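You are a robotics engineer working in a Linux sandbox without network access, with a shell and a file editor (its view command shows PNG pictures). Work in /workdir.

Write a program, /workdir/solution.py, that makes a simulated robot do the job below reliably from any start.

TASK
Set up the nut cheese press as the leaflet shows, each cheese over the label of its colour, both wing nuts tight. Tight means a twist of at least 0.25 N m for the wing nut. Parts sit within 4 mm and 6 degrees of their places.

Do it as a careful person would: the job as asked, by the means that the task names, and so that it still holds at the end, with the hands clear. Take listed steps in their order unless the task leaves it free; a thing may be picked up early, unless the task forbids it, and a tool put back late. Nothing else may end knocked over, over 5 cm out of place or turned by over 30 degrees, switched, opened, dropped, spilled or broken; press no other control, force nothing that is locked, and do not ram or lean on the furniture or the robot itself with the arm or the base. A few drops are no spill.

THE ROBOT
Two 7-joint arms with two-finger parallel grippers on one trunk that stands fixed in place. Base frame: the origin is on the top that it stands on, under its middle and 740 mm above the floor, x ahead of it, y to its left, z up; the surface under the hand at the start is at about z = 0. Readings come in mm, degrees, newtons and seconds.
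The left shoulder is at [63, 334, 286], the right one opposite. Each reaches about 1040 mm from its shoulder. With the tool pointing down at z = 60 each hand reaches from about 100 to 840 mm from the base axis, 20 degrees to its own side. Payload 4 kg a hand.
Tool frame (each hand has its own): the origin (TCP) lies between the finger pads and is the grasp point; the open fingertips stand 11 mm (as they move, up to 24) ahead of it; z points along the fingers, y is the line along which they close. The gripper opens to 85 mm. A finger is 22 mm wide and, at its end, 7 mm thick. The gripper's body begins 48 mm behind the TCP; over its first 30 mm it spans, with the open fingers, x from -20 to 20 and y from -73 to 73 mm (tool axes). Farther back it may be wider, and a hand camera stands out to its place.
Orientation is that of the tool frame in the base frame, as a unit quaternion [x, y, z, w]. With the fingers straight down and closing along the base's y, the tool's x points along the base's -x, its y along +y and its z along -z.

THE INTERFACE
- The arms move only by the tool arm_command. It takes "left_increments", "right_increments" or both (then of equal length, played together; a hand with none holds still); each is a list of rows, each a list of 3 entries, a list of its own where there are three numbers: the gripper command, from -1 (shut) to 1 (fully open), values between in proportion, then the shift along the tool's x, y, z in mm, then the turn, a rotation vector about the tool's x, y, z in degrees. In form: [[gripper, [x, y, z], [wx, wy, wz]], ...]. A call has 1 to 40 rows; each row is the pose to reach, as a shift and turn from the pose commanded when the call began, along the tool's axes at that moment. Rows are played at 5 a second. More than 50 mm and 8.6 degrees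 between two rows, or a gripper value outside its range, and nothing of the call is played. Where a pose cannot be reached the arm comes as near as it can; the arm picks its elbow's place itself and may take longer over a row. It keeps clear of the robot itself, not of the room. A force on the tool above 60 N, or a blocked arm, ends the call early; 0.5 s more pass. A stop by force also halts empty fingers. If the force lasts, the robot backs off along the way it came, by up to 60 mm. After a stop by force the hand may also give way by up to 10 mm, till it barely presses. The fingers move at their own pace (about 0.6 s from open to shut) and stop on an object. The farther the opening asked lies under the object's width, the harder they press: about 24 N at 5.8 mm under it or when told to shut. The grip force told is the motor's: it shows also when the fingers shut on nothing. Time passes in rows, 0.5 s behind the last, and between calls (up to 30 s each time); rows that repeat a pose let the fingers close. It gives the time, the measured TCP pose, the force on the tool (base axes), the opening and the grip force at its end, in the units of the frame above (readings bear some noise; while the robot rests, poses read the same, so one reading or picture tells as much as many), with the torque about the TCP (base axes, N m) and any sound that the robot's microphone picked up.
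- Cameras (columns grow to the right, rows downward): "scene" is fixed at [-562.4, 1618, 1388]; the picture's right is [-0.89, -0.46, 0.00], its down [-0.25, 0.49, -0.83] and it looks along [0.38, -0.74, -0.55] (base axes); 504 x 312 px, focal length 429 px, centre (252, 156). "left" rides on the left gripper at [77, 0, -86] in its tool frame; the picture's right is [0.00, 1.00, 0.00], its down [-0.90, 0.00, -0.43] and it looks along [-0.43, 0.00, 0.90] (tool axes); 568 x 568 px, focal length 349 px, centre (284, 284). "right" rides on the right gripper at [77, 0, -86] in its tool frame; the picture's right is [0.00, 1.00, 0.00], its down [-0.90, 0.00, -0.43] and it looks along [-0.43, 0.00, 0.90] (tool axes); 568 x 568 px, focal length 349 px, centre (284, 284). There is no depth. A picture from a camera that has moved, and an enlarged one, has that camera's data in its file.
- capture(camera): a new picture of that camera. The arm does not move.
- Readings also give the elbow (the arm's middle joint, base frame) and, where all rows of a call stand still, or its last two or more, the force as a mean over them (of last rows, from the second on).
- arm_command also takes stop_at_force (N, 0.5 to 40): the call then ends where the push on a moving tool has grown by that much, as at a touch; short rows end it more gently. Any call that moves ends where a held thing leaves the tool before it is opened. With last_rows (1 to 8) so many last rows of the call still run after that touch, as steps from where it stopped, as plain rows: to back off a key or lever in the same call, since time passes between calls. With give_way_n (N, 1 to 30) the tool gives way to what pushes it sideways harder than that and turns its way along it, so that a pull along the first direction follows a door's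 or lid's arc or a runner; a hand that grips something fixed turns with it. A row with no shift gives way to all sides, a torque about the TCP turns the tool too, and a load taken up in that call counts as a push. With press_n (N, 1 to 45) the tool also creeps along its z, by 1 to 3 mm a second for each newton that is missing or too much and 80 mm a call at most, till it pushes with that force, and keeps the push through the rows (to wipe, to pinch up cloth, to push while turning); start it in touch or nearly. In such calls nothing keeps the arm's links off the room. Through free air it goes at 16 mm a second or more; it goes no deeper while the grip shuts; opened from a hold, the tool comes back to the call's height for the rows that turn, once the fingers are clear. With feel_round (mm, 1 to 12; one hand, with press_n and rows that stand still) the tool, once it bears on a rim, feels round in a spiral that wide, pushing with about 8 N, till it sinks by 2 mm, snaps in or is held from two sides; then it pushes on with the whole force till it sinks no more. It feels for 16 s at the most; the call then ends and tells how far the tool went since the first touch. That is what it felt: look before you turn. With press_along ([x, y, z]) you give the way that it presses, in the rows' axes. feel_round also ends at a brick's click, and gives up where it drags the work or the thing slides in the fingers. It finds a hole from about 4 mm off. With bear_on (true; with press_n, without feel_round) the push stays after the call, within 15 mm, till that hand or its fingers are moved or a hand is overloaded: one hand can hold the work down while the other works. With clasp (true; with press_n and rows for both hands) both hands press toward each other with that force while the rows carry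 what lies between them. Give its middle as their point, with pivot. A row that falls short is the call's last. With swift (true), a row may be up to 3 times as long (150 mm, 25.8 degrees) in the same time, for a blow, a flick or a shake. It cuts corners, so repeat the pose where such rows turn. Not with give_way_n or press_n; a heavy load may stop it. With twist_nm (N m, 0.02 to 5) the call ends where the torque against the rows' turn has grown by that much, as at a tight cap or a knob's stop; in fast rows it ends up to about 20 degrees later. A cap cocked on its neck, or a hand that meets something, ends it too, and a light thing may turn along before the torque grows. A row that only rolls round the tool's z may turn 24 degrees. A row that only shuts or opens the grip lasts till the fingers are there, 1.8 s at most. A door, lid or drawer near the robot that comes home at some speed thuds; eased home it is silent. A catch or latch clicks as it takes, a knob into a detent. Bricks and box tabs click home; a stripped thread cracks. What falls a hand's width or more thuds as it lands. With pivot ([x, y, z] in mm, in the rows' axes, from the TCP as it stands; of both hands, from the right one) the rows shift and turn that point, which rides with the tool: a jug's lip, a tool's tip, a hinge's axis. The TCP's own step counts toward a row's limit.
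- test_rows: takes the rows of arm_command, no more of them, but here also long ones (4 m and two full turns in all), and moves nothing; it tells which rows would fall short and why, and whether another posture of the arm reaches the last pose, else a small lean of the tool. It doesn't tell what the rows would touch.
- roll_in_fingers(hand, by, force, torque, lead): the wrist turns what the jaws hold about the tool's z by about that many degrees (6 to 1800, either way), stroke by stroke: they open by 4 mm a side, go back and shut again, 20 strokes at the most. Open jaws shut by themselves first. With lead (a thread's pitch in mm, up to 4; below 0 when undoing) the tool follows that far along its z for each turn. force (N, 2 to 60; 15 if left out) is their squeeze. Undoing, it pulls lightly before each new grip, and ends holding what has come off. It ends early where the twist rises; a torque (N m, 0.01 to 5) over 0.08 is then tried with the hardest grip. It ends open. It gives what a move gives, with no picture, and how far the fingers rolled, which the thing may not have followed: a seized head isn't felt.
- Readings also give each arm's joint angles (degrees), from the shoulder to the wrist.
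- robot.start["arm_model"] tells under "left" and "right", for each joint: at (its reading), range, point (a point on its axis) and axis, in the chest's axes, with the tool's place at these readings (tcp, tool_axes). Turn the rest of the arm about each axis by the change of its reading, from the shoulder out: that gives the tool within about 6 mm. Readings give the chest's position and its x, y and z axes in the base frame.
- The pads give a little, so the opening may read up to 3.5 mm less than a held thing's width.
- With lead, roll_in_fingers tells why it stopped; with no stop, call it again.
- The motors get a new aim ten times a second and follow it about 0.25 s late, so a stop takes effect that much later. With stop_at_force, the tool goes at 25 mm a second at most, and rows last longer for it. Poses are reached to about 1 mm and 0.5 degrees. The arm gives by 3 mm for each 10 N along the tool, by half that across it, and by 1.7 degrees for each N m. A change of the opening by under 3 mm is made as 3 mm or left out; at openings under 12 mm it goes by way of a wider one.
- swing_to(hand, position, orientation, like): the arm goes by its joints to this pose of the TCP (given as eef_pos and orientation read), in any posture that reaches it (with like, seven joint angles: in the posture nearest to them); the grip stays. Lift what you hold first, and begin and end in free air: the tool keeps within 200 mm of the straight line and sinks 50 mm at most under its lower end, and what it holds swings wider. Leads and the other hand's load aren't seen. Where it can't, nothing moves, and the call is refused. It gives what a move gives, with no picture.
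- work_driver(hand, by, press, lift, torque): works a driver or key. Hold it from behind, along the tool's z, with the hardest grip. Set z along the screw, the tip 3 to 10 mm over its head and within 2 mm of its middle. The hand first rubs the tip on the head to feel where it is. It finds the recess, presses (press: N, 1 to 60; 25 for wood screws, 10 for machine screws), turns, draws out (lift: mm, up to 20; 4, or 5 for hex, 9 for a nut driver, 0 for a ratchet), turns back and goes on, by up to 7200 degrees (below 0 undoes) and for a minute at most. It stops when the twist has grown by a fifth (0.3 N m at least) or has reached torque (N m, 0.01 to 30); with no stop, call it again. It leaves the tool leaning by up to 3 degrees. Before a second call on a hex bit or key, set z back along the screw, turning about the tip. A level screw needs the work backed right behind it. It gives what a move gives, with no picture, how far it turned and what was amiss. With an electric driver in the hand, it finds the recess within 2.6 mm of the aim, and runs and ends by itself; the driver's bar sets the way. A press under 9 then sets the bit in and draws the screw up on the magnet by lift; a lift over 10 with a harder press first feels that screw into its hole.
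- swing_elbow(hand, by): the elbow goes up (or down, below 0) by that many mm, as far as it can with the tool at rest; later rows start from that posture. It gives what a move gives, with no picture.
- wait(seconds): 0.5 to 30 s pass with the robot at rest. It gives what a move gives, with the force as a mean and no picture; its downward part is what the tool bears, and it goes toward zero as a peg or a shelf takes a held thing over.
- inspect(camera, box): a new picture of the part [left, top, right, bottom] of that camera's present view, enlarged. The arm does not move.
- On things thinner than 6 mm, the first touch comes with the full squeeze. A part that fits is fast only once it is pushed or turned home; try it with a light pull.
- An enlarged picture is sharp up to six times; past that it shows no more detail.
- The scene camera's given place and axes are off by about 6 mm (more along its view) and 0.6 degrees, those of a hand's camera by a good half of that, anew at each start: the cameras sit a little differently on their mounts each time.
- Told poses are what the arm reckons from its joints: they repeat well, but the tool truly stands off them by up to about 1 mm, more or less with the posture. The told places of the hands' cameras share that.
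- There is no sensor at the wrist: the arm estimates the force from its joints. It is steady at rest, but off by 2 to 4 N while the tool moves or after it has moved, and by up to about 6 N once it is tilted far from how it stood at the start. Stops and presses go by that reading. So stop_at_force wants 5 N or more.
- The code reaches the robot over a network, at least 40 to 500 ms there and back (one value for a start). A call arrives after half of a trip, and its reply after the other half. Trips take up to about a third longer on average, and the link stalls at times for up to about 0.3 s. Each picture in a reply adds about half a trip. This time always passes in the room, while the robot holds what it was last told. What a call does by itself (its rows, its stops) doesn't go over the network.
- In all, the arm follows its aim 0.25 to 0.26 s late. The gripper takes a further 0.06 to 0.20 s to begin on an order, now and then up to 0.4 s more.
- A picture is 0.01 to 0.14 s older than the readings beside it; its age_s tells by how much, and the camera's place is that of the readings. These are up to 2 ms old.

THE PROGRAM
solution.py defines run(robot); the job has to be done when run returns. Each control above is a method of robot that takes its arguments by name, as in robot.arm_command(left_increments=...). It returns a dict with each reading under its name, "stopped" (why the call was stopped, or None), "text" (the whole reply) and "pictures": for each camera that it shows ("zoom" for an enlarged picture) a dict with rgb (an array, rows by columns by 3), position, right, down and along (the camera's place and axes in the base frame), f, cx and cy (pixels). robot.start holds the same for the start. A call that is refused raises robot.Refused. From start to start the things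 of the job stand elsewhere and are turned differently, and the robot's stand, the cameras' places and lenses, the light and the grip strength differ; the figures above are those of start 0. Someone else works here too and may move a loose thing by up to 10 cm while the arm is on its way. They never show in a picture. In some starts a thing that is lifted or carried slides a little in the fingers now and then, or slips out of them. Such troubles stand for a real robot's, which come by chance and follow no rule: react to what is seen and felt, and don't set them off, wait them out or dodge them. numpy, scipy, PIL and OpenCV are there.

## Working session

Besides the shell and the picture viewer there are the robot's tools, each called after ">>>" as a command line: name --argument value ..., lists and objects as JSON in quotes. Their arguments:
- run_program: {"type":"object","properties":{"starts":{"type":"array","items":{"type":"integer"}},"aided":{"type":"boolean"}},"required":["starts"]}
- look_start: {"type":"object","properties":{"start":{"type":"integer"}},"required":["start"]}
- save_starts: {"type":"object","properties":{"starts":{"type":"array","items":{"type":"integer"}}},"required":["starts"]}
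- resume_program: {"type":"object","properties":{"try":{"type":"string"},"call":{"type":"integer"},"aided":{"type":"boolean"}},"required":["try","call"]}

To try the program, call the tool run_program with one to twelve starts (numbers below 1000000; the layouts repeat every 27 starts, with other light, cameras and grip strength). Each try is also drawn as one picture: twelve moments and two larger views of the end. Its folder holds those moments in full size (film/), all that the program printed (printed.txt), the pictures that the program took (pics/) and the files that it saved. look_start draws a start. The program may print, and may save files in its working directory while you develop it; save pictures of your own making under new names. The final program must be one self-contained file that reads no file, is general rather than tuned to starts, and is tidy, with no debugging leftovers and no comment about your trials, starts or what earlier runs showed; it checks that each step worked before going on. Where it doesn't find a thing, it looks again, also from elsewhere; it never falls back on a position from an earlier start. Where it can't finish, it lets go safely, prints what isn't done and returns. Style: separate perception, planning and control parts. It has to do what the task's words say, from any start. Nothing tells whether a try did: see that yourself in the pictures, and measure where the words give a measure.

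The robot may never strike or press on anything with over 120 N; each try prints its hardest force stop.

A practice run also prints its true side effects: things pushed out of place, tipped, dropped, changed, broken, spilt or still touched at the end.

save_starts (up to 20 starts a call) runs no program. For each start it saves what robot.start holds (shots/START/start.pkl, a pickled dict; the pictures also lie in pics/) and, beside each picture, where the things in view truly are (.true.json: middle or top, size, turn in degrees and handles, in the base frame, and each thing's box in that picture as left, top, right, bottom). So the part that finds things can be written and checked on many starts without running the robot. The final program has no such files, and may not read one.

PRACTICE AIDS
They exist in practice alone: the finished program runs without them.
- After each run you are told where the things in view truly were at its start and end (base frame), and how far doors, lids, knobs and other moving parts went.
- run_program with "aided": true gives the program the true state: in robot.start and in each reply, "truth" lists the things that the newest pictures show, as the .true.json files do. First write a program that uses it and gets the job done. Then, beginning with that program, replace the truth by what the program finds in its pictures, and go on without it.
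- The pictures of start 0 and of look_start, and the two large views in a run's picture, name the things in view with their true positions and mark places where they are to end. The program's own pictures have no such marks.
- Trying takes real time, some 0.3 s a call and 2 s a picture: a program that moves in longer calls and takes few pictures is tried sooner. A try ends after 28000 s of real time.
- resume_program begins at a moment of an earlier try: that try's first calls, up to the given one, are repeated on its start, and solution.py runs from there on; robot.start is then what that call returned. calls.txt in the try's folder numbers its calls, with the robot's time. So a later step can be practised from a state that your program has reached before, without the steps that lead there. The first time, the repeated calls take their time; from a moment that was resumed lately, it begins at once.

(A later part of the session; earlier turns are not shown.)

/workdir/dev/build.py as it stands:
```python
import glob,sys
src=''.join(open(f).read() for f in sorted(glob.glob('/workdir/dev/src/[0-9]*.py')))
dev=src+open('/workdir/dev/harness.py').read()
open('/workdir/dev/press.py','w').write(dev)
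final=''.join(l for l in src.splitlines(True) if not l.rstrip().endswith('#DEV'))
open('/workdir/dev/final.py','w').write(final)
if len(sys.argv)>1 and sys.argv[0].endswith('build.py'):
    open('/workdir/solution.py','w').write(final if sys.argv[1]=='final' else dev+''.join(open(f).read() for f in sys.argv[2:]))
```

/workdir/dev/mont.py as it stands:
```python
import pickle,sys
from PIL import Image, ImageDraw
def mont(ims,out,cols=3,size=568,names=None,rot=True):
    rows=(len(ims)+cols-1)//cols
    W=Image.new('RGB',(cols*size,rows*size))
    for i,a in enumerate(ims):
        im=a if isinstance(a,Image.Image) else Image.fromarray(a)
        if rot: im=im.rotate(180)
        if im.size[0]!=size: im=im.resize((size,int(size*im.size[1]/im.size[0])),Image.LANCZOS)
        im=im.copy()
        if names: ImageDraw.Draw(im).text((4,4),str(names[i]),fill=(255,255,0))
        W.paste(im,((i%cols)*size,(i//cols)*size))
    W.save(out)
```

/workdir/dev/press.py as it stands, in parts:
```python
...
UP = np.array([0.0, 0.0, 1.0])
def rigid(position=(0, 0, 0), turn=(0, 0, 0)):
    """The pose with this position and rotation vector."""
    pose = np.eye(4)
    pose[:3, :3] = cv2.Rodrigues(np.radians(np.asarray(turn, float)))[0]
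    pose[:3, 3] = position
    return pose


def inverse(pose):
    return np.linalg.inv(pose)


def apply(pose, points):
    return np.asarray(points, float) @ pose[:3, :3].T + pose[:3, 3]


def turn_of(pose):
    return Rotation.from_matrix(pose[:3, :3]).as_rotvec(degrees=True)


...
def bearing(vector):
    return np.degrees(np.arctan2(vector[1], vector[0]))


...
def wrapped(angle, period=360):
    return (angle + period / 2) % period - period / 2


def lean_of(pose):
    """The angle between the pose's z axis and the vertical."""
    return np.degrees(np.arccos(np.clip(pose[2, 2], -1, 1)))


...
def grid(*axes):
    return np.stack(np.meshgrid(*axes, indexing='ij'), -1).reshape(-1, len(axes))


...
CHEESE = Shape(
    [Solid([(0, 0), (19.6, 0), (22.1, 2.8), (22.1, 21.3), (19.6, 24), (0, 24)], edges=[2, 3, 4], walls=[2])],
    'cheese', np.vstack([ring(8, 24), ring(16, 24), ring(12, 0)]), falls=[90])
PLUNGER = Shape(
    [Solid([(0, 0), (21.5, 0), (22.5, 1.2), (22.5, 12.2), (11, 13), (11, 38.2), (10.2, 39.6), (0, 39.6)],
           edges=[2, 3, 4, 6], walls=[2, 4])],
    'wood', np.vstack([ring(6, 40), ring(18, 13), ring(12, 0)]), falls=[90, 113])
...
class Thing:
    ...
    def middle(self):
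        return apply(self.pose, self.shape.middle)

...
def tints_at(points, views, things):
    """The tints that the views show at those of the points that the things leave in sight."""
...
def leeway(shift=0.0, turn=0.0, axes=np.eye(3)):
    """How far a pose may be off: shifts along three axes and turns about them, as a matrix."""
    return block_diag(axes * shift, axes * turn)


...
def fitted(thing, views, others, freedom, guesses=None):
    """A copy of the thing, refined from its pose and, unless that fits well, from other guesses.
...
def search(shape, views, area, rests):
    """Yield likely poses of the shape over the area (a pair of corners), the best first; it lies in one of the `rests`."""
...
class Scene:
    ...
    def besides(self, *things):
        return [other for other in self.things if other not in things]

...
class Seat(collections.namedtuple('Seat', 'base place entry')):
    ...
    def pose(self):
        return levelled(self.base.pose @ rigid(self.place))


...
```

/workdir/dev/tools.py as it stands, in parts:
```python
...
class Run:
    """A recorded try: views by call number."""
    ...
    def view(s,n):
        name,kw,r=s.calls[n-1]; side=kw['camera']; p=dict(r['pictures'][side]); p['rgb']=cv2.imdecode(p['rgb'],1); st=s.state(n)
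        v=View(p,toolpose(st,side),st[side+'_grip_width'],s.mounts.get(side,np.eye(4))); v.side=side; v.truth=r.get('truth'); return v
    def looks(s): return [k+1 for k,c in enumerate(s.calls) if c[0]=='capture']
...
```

View /tmp/m.png

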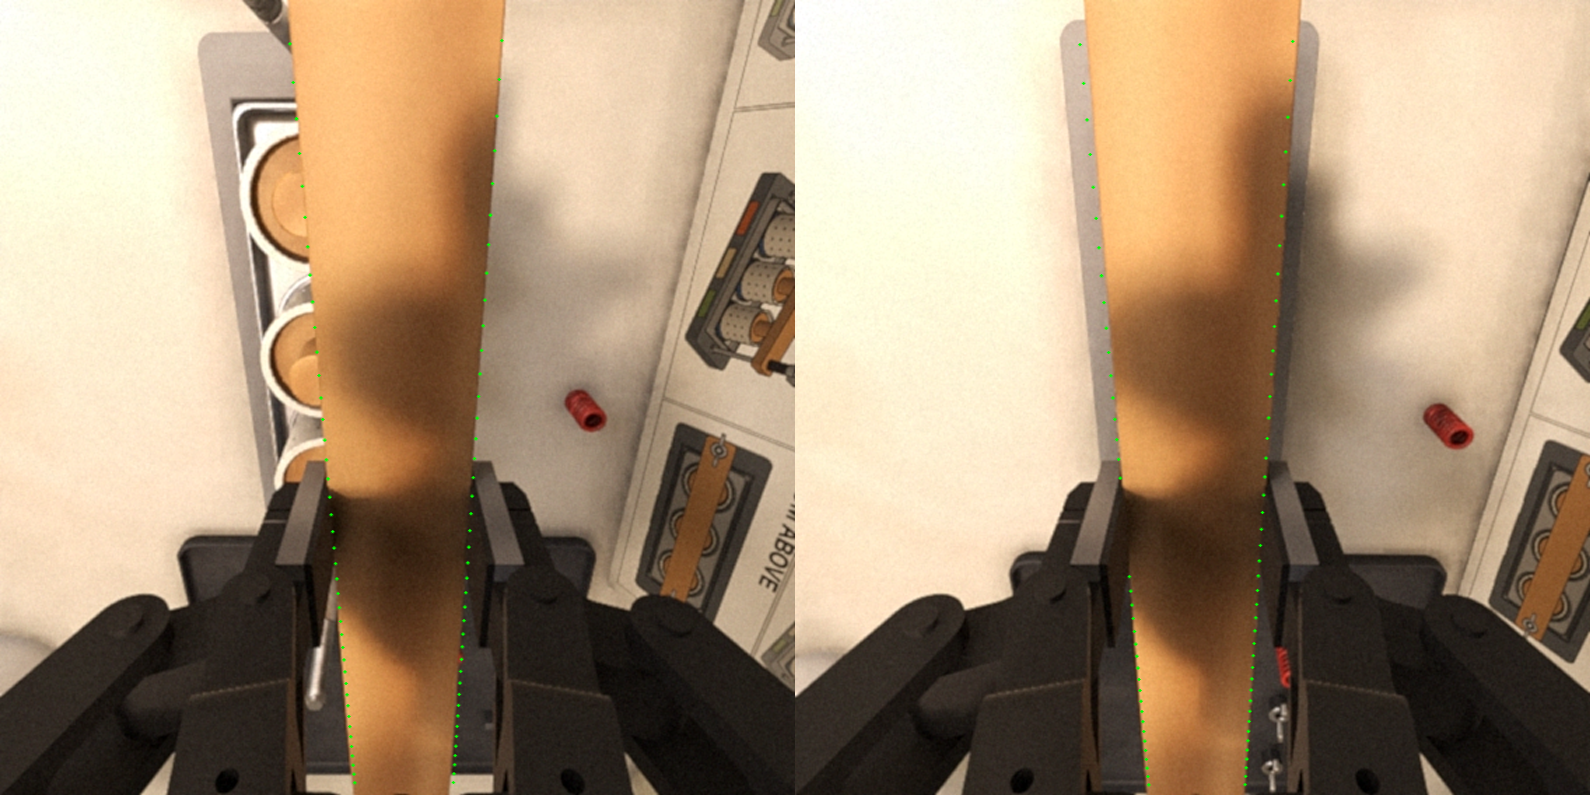

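```bash
cd /workdir; grep -n "=====\|MISHAP\|sought\| check \|stray\|held cheese\|held plunger\|follow plunger\|follow cheese" runs/013_start36/log.txt | sed -n 20,110p | cut -c1-190
```

```text
224:#116 check cheese 0.25 [-0.02  0.12  1.42] 0.97 | err [  0.9   1.2 -30.3] tilt 22
259:#120 check cheese 0.33 [-0.67 -0.1  -1.02] 0.64 | err [  0.1   0.7 -32.7] tilt 22
300:#120 sought cheese 0.62 [ 343.83 -239.25   11.1 ] 21.24 | err [75.8 85.8 -4.9] tilt 0
305:#122 follow plunger 0.79 [ 344.72 -237.51    4.  ] [ 0.05 -0.11  0.  ] | err [ 0.7  0.5 -0.2] tilt 0 0.00
309:#126 held plunger 0.74 [-0.19  0.14 -0.03] [ 0.83 -0.48 -0.  ] | err [ 0.8  0.3 -0.1] tilt 0
315:#133 check cheese 0.22 [-1.81  0.61 -0.33] 0.48 | err [ -1.    1.5 -32. ] tilt 22
353:#137 check cheese 0.24 [ 0.41 -1.38  0.7 ] 0.38 | err [  1.2  -0.5 -31. ] tilt 22
394:#137 sought cheese 0.60 [ 347.68 -409.19   11.89] 23.62 | err [77.7 -0.2 -4.1] tilt 0
399:#139 follow plunger 0.78 [ 348.36 -407.4     4.  ] [0.11 0.23 0.  ] | err [ 0.4  0.6 -0.2] tilt 0 0.00
403:#143 held plunger 0.71 [-0.42  0.34  0.44] [ 0.67 -0.39 -0.  ] | err [ 0.4 -0.  -0.5] tilt 0
405:#144 MISHAP stopped in row 7 (right hand): the held thing left the tool; the commanded pose is now the measured one
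418:#149 sought plunger 0.75 [ 343.33 -363.59   30.43] 23.15 | err [ 0.3  0.4 -0.6] tilt 23
421:#153 check cheese 0.00 [0. 0. 0.] 0.00 | err [ 83.7 244.   33.3] tilt 0
469:#157 check cheese 0.17 [ 0.56 -0.97 -1.96] 1.17 | err [  1.3  -0.3 -33.7] tilt 22
520:#161 check cheese 0.00 [0. 0. 0.] 0.00 | err [ 83.7 244.   33.3] tilt 0
556:#165 check cheese 0.16 [ 2.72 -1.3  -1.31] 0.26 | err [  3.5  -0.3 -33. ] tilt 22
592:#169 check cheese 0.25 [-0.68  1.33 -0.23] 0.29 | err [  0.    2.2 -31.9] tilt 22
627:#169 sought cheese 0.46 [358.17 -81.53  90.8 ] 0.00 | err [7.2 0.5 9.8] tilt 22
630:#171 follow cheese 0.41 [357.37 -76.81  78.8 ] [-0.8   4.72  0.  ] | err [6.4 5.2 9.8] tilt 22 0.00
631:#171 MISHAP the cheese is not where it was
636:#177 check cheese 0.27 [-1.34  3.21 -0.32] 0.43 | err [ -0.6   4.1 -32. ] tilt 22
671:#181 check cheese 0.35 [ 0.09  0.04 -0.02] 0.39 | err [  0.7   1.  -31.7] tilt 22
714:#181 sought cheese 0.61 [ 246.48 -128.77    9.31] 14.00 | err [-104.5  -46.8  -71.7] tilt 22
719:#183 follow plunger 0.77 [ 246.14 -127.91   -0.15] [0.43 0.46 0.  ] | err [ 1.1  0.1 -0.3] tilt 0 -0.04
723:#187 held plunger 0.71 [-0.17  0.35  0.21] [ 0.76 -0.2   0.  ] | err [ 0.4 -0.2 -0.5] tilt 0
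729:#194 check cheese 0.16 [-3.78  1.17  0.04] 0.42 | err [ -3.    2.1 -31.7] tilt 22
764:#198 check cheese 0.25 [ 0.37  0.49 -1.8 ] 0.62 | err [  1.2   1.4 -33.5] tilt 22
802:#198 sought cheese 0.54 [350.84 -82.57  82.06] 14.92 | err [-0.2 -0.6  1.1] tilt 22
805:#200 follow cheese 0.50 [350.82 -78.37  70.46] [1.   1.28 0.  ] | err [0.8 0.7 1.1] tilt 22 -5.02
810:#205 held cheese 0.53 [-1.13  1.11  2.72] [  7.7  -10.24   2.63] | err [ 1.4 -1.1 -1.5] tilt 12
813:#207 held cheese 0.50 [-0.41  0.09  0.03] [-0.1  -0.05  0.03] | err [ 0.8 -0.6 -1.1] tilt 1
820:#211 check cheese 0.69 [ 0.12 -2.27 -1.06] 1.08 | err [ 0.7  0.4 -0.8] tilt 0
821:#211 ===== cheese
824:#213 follow cheese 0.87 [ 270.63 -408.93    4.  ] [0.09 0.17 0.  ] | err [0.6 0.1 0. ] tilt 0 0.00
829:#218 held cheese 0.58 [-0.31  0.28  0.7 ] [ 0.34 -0.33 -0.  ] | err [ 0.6  0.8 -0.4] tilt 0
836:#222 check cheese 0.72 [ 0.24  0.36 -1.33] 1.09 | err [ 0.6  0.4 -1. ] tilt 0
837:#222 ===== cheese
840:#224 follow cheese 0.85 [ 268.72 -324.1     4.  ] [-0.04  0.08  0.  ] | err [0.7 0.9 0. ] tilt 0 0.00
845:#229 held cheese 0.58 [-0.67  0.35  0.09] [ 0.41 -0.41 -0.  ] | err [ 0.1  0.6 -0.2] tilt 0
852:#233 check cheese 0.71 [ 1.32 -0.   -0.8 ] 0.66 | err [ 1.2  0.7 -0.5] tilt 0
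853:#233 ===== plunger
856:#235 follow plunger 0.74 [210.38 -56.01  -0.63] [ 0.09 -0.26  0.  ] | err [ 0.4 -0.  -0.8] tilt 0 -0.07
861:#240 held plunger 0.57 [1.25 0.52 7.41] [ 0.49 -0.    0.  ] | err [0.7 0.7 0.1] tilt 1
868:#244 check plunger 0.64 [ 0.46 -0.44  3.09] 2.93 | err [0.7 1.8 3.2] tilt 0
871:#248 check plunger 0.66 [ 0.23 -0.97 -0.42] 0.71 | err [ 0.6  0.5 -0.3] tilt 0
872:#248 ===== plunger
876:#251 follow plunger 0.71 [ 346.79 -320.62    4.  ] [0.29 1.99 0.  ] | err [ 0.8  0.4 -0.2] tilt 0 0.00
881:#256 held plunger 0.65 [-0.06 -0.14  0.2 ] [-0.47  0.    0.  ] | err [-0.1  1.  -0.2] tilt 0
888:#260 check plunger 0.78 [ 1.54  1.13 -0.77] 1.04 | err [ 0.4  0.9 -0.7] tilt 0
889:#260 ===== plunger
892:#262 follow plunger 0.45 [ 343.33 -353.12   12.23] [-1.3   2.79  0.  ] | err [ 0.1 -1.9  6.4] tilt 0 13.23
897:#267 held plunger 0.40 [ 2.33 -1.49 17.77] [ 0.01 -4.11 -0.  ] | err [  1.4  -1.2 -10.6] tilt 20
903:#270 held plunger 0.38 [ 2.15 -0.61  4.3 ] [-7.3   3.41 -0.23] | err [ 0.8 -1.1  0.9] tilt 32
905:#272 held plunger 0.38 [ 1.87 -0.12  5.51] [-14.31  -1.91   0.66] | err [ 0.5 -0.3 -0. ] tilt 33
911:#275 held plunger 0.33 [ 2.9  -1.19  3.89] [-7.86 -7.2   0.05] | err [ 1.1 -0.2  0.3] tilt 42
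914:#278 held plunger 0.24 [-0.44 -1.72  6.87] [ 0.46 -5.26 -0.03] | err [ 0.4  3.9 -4.5] tilt 51
915:#278 MISHAP I cannot make out the plunger in the fingers
921:#285 check plunger 0.12 [-0.33 -0.58  3.31] 2.03 | err [-1.2 63.   3.4] tilt 0
927:#285 sought plunger 0.68 [469.41  28.84  19.8 ] 0.00 | err [ 0.4 -0.2 -0.2] tilt 0
930:#287 follow plunger 0.70 [469.09  28.87   0.  ] [-0.32  0.03  0.  ] | err [ 0.1 -0.1 -0.2] tilt 0 0.00
935:#292 held plunger 0.62 [-0.36  0.47  1.54] [ 0.49 -0.84 -0.  ] | err [ 0.2 -0.2 -1. ] tilt 0
943:#296 check plunger 0.72 [ 0.32  0.3  -0.14] 0.55 | err [ 0.9 -0.2 -0. ] tilt 0
949:#300 ===== bar
973:#317 check bar 0.85 [-0.55 -0.39 -1.18] 0.32 | err [ 1.  -0.1 -1. ] tilt 0
974:#317 ===== spring
990:#329 check spring 0.62 [ 0.23  0.56 -0.78] 1.13 | err [ 0.8  0.7 -1.6] tilt 0
991:#329 ===== spring
1007:#341 check spring 0.67 [ 0.44  0.1  -0.82] 0.43 | err [ 1.  -0.7 -2.6] tilt 0
1008:#341 ===== wing nut
1030:#357 ===== wing nut
```

```bash
cd /workdir; cat > /tmp/c2.py <<'E'
import sys; sys.path.insert(0,'/workdir/dev')
from tools import *
import collections
D=collections.defaultdict(list)
for d in sorted(glob.glob('/workdir/runs/013_*'))[::2]:
    r=Run(d.split('/')[-1])
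    for n in r.looks()[12:70:2]:
        v=r.view(n); sc=r.scene(n)
        if v.side!='right': continue
        for t in sc.things:
            if t.shape in (CHEESE,PLUNGER) and t is not sc.load:
                tt=[q for q in v.truth if ('cheese' in q['name'] and 'nut' in q['name'] or 'plunger' in q['name']) and np.linalg.norm(t.middle-q['centre'])<3]
                if not tt: continue
                ti=tints_at(apply(t.pose,t.shape.paint),[v],sc.things)
                if len(ti)>8: D[tt[0]['name'].rstrip('0123 '),t in sc.press].append(np.median(ti,0)-t.tint)
for k,v in D.items():
    v=np.array(v); d=np.linalg.norm(v,axis=1); print(k,len(v),v.mean(0),np.percentile(d,[50,90,97,100]))
E
python /tmp/c2.py
```

```text
('press plunger', False) 82 [-0.01 -0.02] [0.13 0.41 0.47 0.48]
('plain nut cheese', False) 12 [ 0.01 -0.03] [0.07 0.14 0.15 0.15]
('paprika nut cheese', False) 21 [-0.08 -0.16] [0.16 0.77 0.83 0.86]
('herb nut cheese', False) 4 [-0.03  0.11] [0.11 0.14 0.15 0.15]
('plain nut cheese', True) 10 [0.03 0.04] [0.06 0.07 0.07 0.07]
('herb nut cheese', True) 9 [0.   0.04] [0.05 0.09 0.09 0.09]
('paprika nut cheese', True) 12 [ 0.05 -0.2 ] [0.2  0.28 0.29 0.29]
('press plunger', True) 38 [0.02 0.  ] [0.07 0.14 0.15 0.16]
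```

```bash
cd /workdir; cat > /tmp/c3.py <<'E'
import sys; sys.path.insert(0,'/workdir/dev')
from tools import *
def held2(part, view, others, fr):
    axes, pad = view.hand.pose[:3, :3], apply(view.hand.pose, 19 * UP)
    guesses = [(*apply(rigid(pad, turn), part.middle - pad - slide * UP) - part.middle, *turn)
                   for turn in grid([0], (0, 7, -7, 14, -14), [0]) @ axes.T for slide in (0, 3.5, 7, 10.5, 14)]
    return fitted(part, [view], others, leeway(*fr, axes), guesses)
for d in sorted(glob.glob('/workdir/runs/013_*')):
    r=Run(d.split('/')[-1])
    for l in r.log:
        if ' held bar ' in l:
            n=int(l.split()[0][1:]); v=r.view(n); sc=r.scene(n); bar=sc.load
            t=[q for q in v.truth if 'bar' in q['name']][0]
            out=[]
            for fr in (((0.8,.15,1.5),(0,1,0)),((0.8,.5,1.5),(0,1,0.5))):
                s=held2(bar,v,sc.besides(bar),fr); rel=turn_of(inverse(v.hand.pose)@s.pose@inverse(bar.pose)@v.hand.pose)
                out.append('%.2f lean %4.1f dz %4.1f yawerr %4.1f dyaw %.2f'%(s.fit,lean_of(s.pose),s.middle[2]-t['centre'][2],wrapped(bearing(s.pose[:3,0])-t['yaw'],180),rel[2]))
            print(d[-2:],n,'tilt',t['tilt'],' | '.join(out))
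E
python /tmp/c3.py; cat runs/013*/log.txt runs/012*/log.txt | grep " held " | python -c "
import sys,re,collections,numpy as np
D=collections.defaultdict(list)
for l in sys.stdin:
    m=re.search(r'held ([a-z ]+) (\d\.\d+)',l); D[m[1]].append(float(m[2]))
for k,v in D.items(): print(k,len(v),np.sort(v)[:10],np.median(v))
"
```

```text
27 174 tilt 26 0.86 lean 27.5 dz -0.8 yawerr  0.3 dyaw 0.00 | 0.86 lean 27.5 dz -0.7 yawerr  0.2 dyaw 0.06
27 188 tilt 0 0.67 lean  0.1 dz -1.2 yawerr -0.0 dyaw 0.00 | 0.81 lean  0.1 dz -1.0 yawerr  0.2 dyaw -0.24
27 192 tilt 0 0.67 lean  1.0 dz  0.0 yawerr -0.5 dyaw 0.00 | 0.87 lean  0.3 dz -1.3 yawerr -0.1 dyaw -0.40
28 181 tilt 0 0.70 lean  0.5 dz -1.8 yawerr  0.1 dyaw 0.00 | 0.78 lean  0.2 dz -1.5 yawerr  0.3 dyaw -0.19
28 185 tilt 0 0.69 lean  0.7 dz -1.7 yawerr  0.1 dyaw 0.00 | 0.77 lean  0.1 dz -1.8 yawerr  0.2 dyaw -0.18
29 188 tilt 1 0.68 lean  1.0 dz  0.3 yawerr  0.1 dyaw 0.00 | 0.86 lean  0.6 dz -0.2 yawerr  0.4 dyaw -0.29
29 192 tilt 0 0.83 lean  0.3 dz -0.3 yawerr  0.2 dyaw -0.00 | 0.90 lean  0.7 dz -0.0 yawerr  0.4 dyaw -0.15
30 177 tilt 0 0.78 lean  0.2 dz -0.9 yawerr -0.2 dyaw -0.00 | 0.81 lean  0.3 dz -0.6 yawerr -0.3 dyaw 0.05
30 181 tilt 0 0.90 lean  0.9 dz -0.9 yawerr -0.2 dyaw -0.00 | 0.88 lean  0.9 dz -0.9 yawerr -0.2 dyaw -0.00
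30 183 tilt 4 0.72 lean  3.8 dz -0.6 yawerr -0.1 dyaw 0.00 | 0.75 lean  4.0 dz -0.5 yawerr -0.1 dyaw 0.08
31 191 tilt 1 0.55 lean  0.9 dz -1.7 yawerr -0.1 dyaw 0.00 | 0.82 lean  0.5 dz -1.7 yawerr -0.5 dyaw 0.37
31 195 tilt 0 0.62 lean  2.5 dz -2.6 yawerr  0.2 dyaw 0.00 | 0.85 lean  0.4 dz -1.5 yawerr -0.2 dyaw 0.41
31 197 tilt 3 0.56 lean  0.8 dz -2.4 yawerr -0.6 dyaw 0.00 | 0.80 lean  2.6 dz -1.2 yawerr -1.0 dyaw 0.42
31 202 tilt 0 0.56 lean  3.2 dz -2.0 yawerr  0.3 dyaw 0.00 | 0.80 lean  0.3 dz -0.9 yawerr -0.3 dyaw 0.65
31 204 tilt 3 0.52 lean  0.7 dz -3.3 yawerr -0.1 dyaw 0.00 | 0.79 lean  3.8 dz -0.9 yawerr -0.8 dyaw 0.76
31 209 tilt 0 0.55 lean  2.8 dz -2.8 yawerr  0.2 dyaw 0.00 | 0.80 lean  0.3 dz -1.7 yawerr -0.5 dyaw 0.61
31 211 tilt 3 0.50 lean  5.2 dz -3.1 yawerr -0.3 dyaw 0.00 | 0.81 lean  2.6 dz -1.9 yawerr -0.9 dyaw 0.58
31 213 tilt 3 0.47 lean  0.2 dz -2.4 yawerr  0.4 dyaw -0.00 | 0.79 lean  2.5 dz -1.3 yawerr -0.2 dyaw 0.66
31 217 tilt 3 0.57 lean  1.0 dz -3.0 yawerr -0.2 dyaw -0.00 | 0.87 lean  2.4 dz -1.9 yawerr -0.9 dyaw 0.64
31 219 tilt 3 0.56 lean  1.2 dz -3.5 yawerr -0.1 dyaw 0.00 | 0.87 lean  2.9 dz -1.4 yawerr -0.8 dyaw 0.77
32 176 tilt 0 0.80 lean  0.4 dz -0.2 yawerr -0.7 dyaw -0.00 | 0.78 lean  0.4 dz -0.2 yawerr -0.6 dyaw -0.02
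32 180 tilt 0 0.83 lean  0.0 dz -0.4 yawerr -0.2 dyaw 0.00 | 0.83 lean  0.2 dz -0.3 yawerr -0.1 dyaw -0.08
33 175 tilt 1 0.70 lean  0.1 dz -0.8 yawerr -0.4 dyaw -0.00 | 0.81 lean  0.2 dz  0.0 yawerr -0.3 dyaw -0.06
33 179 tilt 0 0.74 lean  0.6 dz  0.3 yawerr  0.1 dyaw -0.00 | 0.82 lean  0.2 dz -0.9 yawerr  0.3 dyaw -0.17
33 181 tilt 1 0.81 lean  0.3 dz -0.5 yawerr  0.2 dyaw 0.00 | 0.83 lean  0.4 dz -0.5 yawerr  0.3 dyaw -0.10
33 185 tilt 1 0.78 lean  0.4 dz  0.1 yawerr -0.5 dyaw -0.00 | 0.78 lean  0.5 dz  0.1 yawerr -0.5 dyaw -0.05
34 198 tilt 1 0.76 lean  0.7 dz -1.5 yawerr  0.1 dyaw 0.00 | 0.77 lean  0.5 dz -1.4 yawerr -0.1 dyaw 0.15
34 202 tilt 1 0.81 lean  0.1 dz -1.1 yawerr  0.1 dyaw 0.00 | 0.84 lean  0.4 dz -0.9 yawerr  0.0 dyaw 0.05
34 204 tilt 1 0.75 lean  0.2 dz -0.8 yawerr  0.1 dyaw 0.00 | 0.77 lean  0.0 dz -0.7 yawerr -0.0 dyaw 0.11
34 209 tilt 0 0.74 lean  0.0 dz -1.0 yawerr -0.0 dyaw 0.00 | 0.73 lean  0.0 dz -0.9 yawerr -0.1 dyaw 0.04
35 185 tilt 0 0.52 lean  0.2 dz -0.7 yawerr  0.5 dyaw -0.00 | 0.74 lean  0.7 dz -0.8 yawerr  0.0 dyaw 0.49
35 189 tilt 3 0.78 lean  3.3 dz -1.3 yawerr  0.5 dyaw 0.00 | 0.81 lean  3.2 dz -1.5 yawerr  0.7 dyaw -0.13
35 191 tilt 0 0.75 lean  0.5 dz -1.8 yawerr -0.3 dyaw -0.00 | 0.84 lean  0.6 dz -1.9 yawerr -0.2 dyaw -0.08
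35 196 tilt 0 0.66 lean  1.5 dz -0.9 yawerr  0.1 dyaw 0.00 | 0.80 lean  0.4 dz -0.8 yawerr  0.4 dyaw -0.33
35 198 tilt 1 0.73 lean  0.6 dz -0.7 yawerr -0.4 dyaw -0.00 | 0.78 lean  1.5 dz -0.5 yawerr -0.2 dyaw -0.23
35 203 tilt 6 0.83 lean  6.4 dz -2.0 yawerr  0.3 dyaw 0.00 | 0.83 lean  6.3 dz -2.1 yawerr  0.3 dyaw -0.06
35 205 tilt 0 0.76 lean  0.2 dz -1.1 yawerr -0.0 dyaw -0.00 | 0.78 lean  0.1 dz -1.1 yawerr  0.0 dyaw -0.05
35 210 tilt 6 0.76 lean  5.5 dz -1.9 yawerr  0.1 dyaw 0.00 | 0.88 lean  5.8 dz -2.0 yawerr  0.3 dyaw -0.22
35 228 tilt 2 0.65 lean  0.2 dz -2.1 yawerr -0.2 dyaw 0.00 | 0.77 lean  0.4 dz -1.5 yawerr -0.1 dyaw -0.12
35 232 tilt 3 0.71 lean  0.4 dz -0.3 yawerr  0.4 dyaw -0.00 | 0.79 lean  0.9 dz -0.3 yawerr  0.6 dyaw -0.15
35 234 tilt 4 0.68 lean  5.4 dz  0.1 yawerr  0.2 dyaw -0.00 | 0.86 lean  4.0 dz -0.7 yawerr  0.5 dyaw -0.37
36 307 tilt 0 0.74 lean  0.3 dz -0.6 yawerr -0.1 dyaw -0.00 | 0.75 lean  0.4 dz -0.4 yawerr -0.1 dyaw -0.06
36 311 tilt 0 0.83 lean  0.5 dz -0.6 yawerr  0.4 dyaw 0.00 | 0.85 lean  0.4 dz -0.6 yawerr  0.3 dyaw 0.08
36 313 tilt 0 0.85 lean  0.4 dz -0.6 yawerr  0.2 dyaw 0.00 | 0.85 lean  0.3 dz -0.6 yawerr  0.2 dyaw 0.04
37 183 tilt 0 0.71 lean  0.7 dz -0.1 yawerr  0.6 dyaw -0.00 | 0.71 lean  0.8 dz -0.2 yawerr  0.6 dyaw 0.04
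37 187 tilt 0 0.78 lean  0.9 dz -0.4 yawerr  0.6 dyaw 0.00 | 0.77 lean  0.8 dz -0.3 yawerr  0.7 dyaw -0.01
37 189 tilt 0 0.76 lean  0.5 dz -0.7 yawerr  0.6 dyaw -0.00 | 0.76 lean  0.5 dz -0.7 yawerr  0.6 dyaw 0.01
38 177 tilt 1 0.73 lean  0.7 dz -1.0 yawerr -0.1 dyaw 0.00 | 0.72 lean  0.6 dz -1.0 yawerr -0.1 dyaw -0.01
38 181 tilt 1 0.72 lean  0.4 dz -0.2 yawerr -0.2 dyaw -0.00 | 0.83 lean  0.6 dz -1.5 yawerr  0.0 dyaw -0.28
38 183 tilt 1 0.62 lean  1.1 dz  0.1 yawerr -0.2 dyaw 0.00 | 0.76 lean  0.4 dz -0.5 yawerr  0.1 dyaw -0.35Traceback (most recent call last):
  File "<string>", line 5, in <module>
    m=re.search(r'held ([a-z ]+) (\d\.\d+)',l); D[m[1]].append(float(m[2]))
                                                  ~^^^
TypeError: 'NoneType' object is not subscriptable
```

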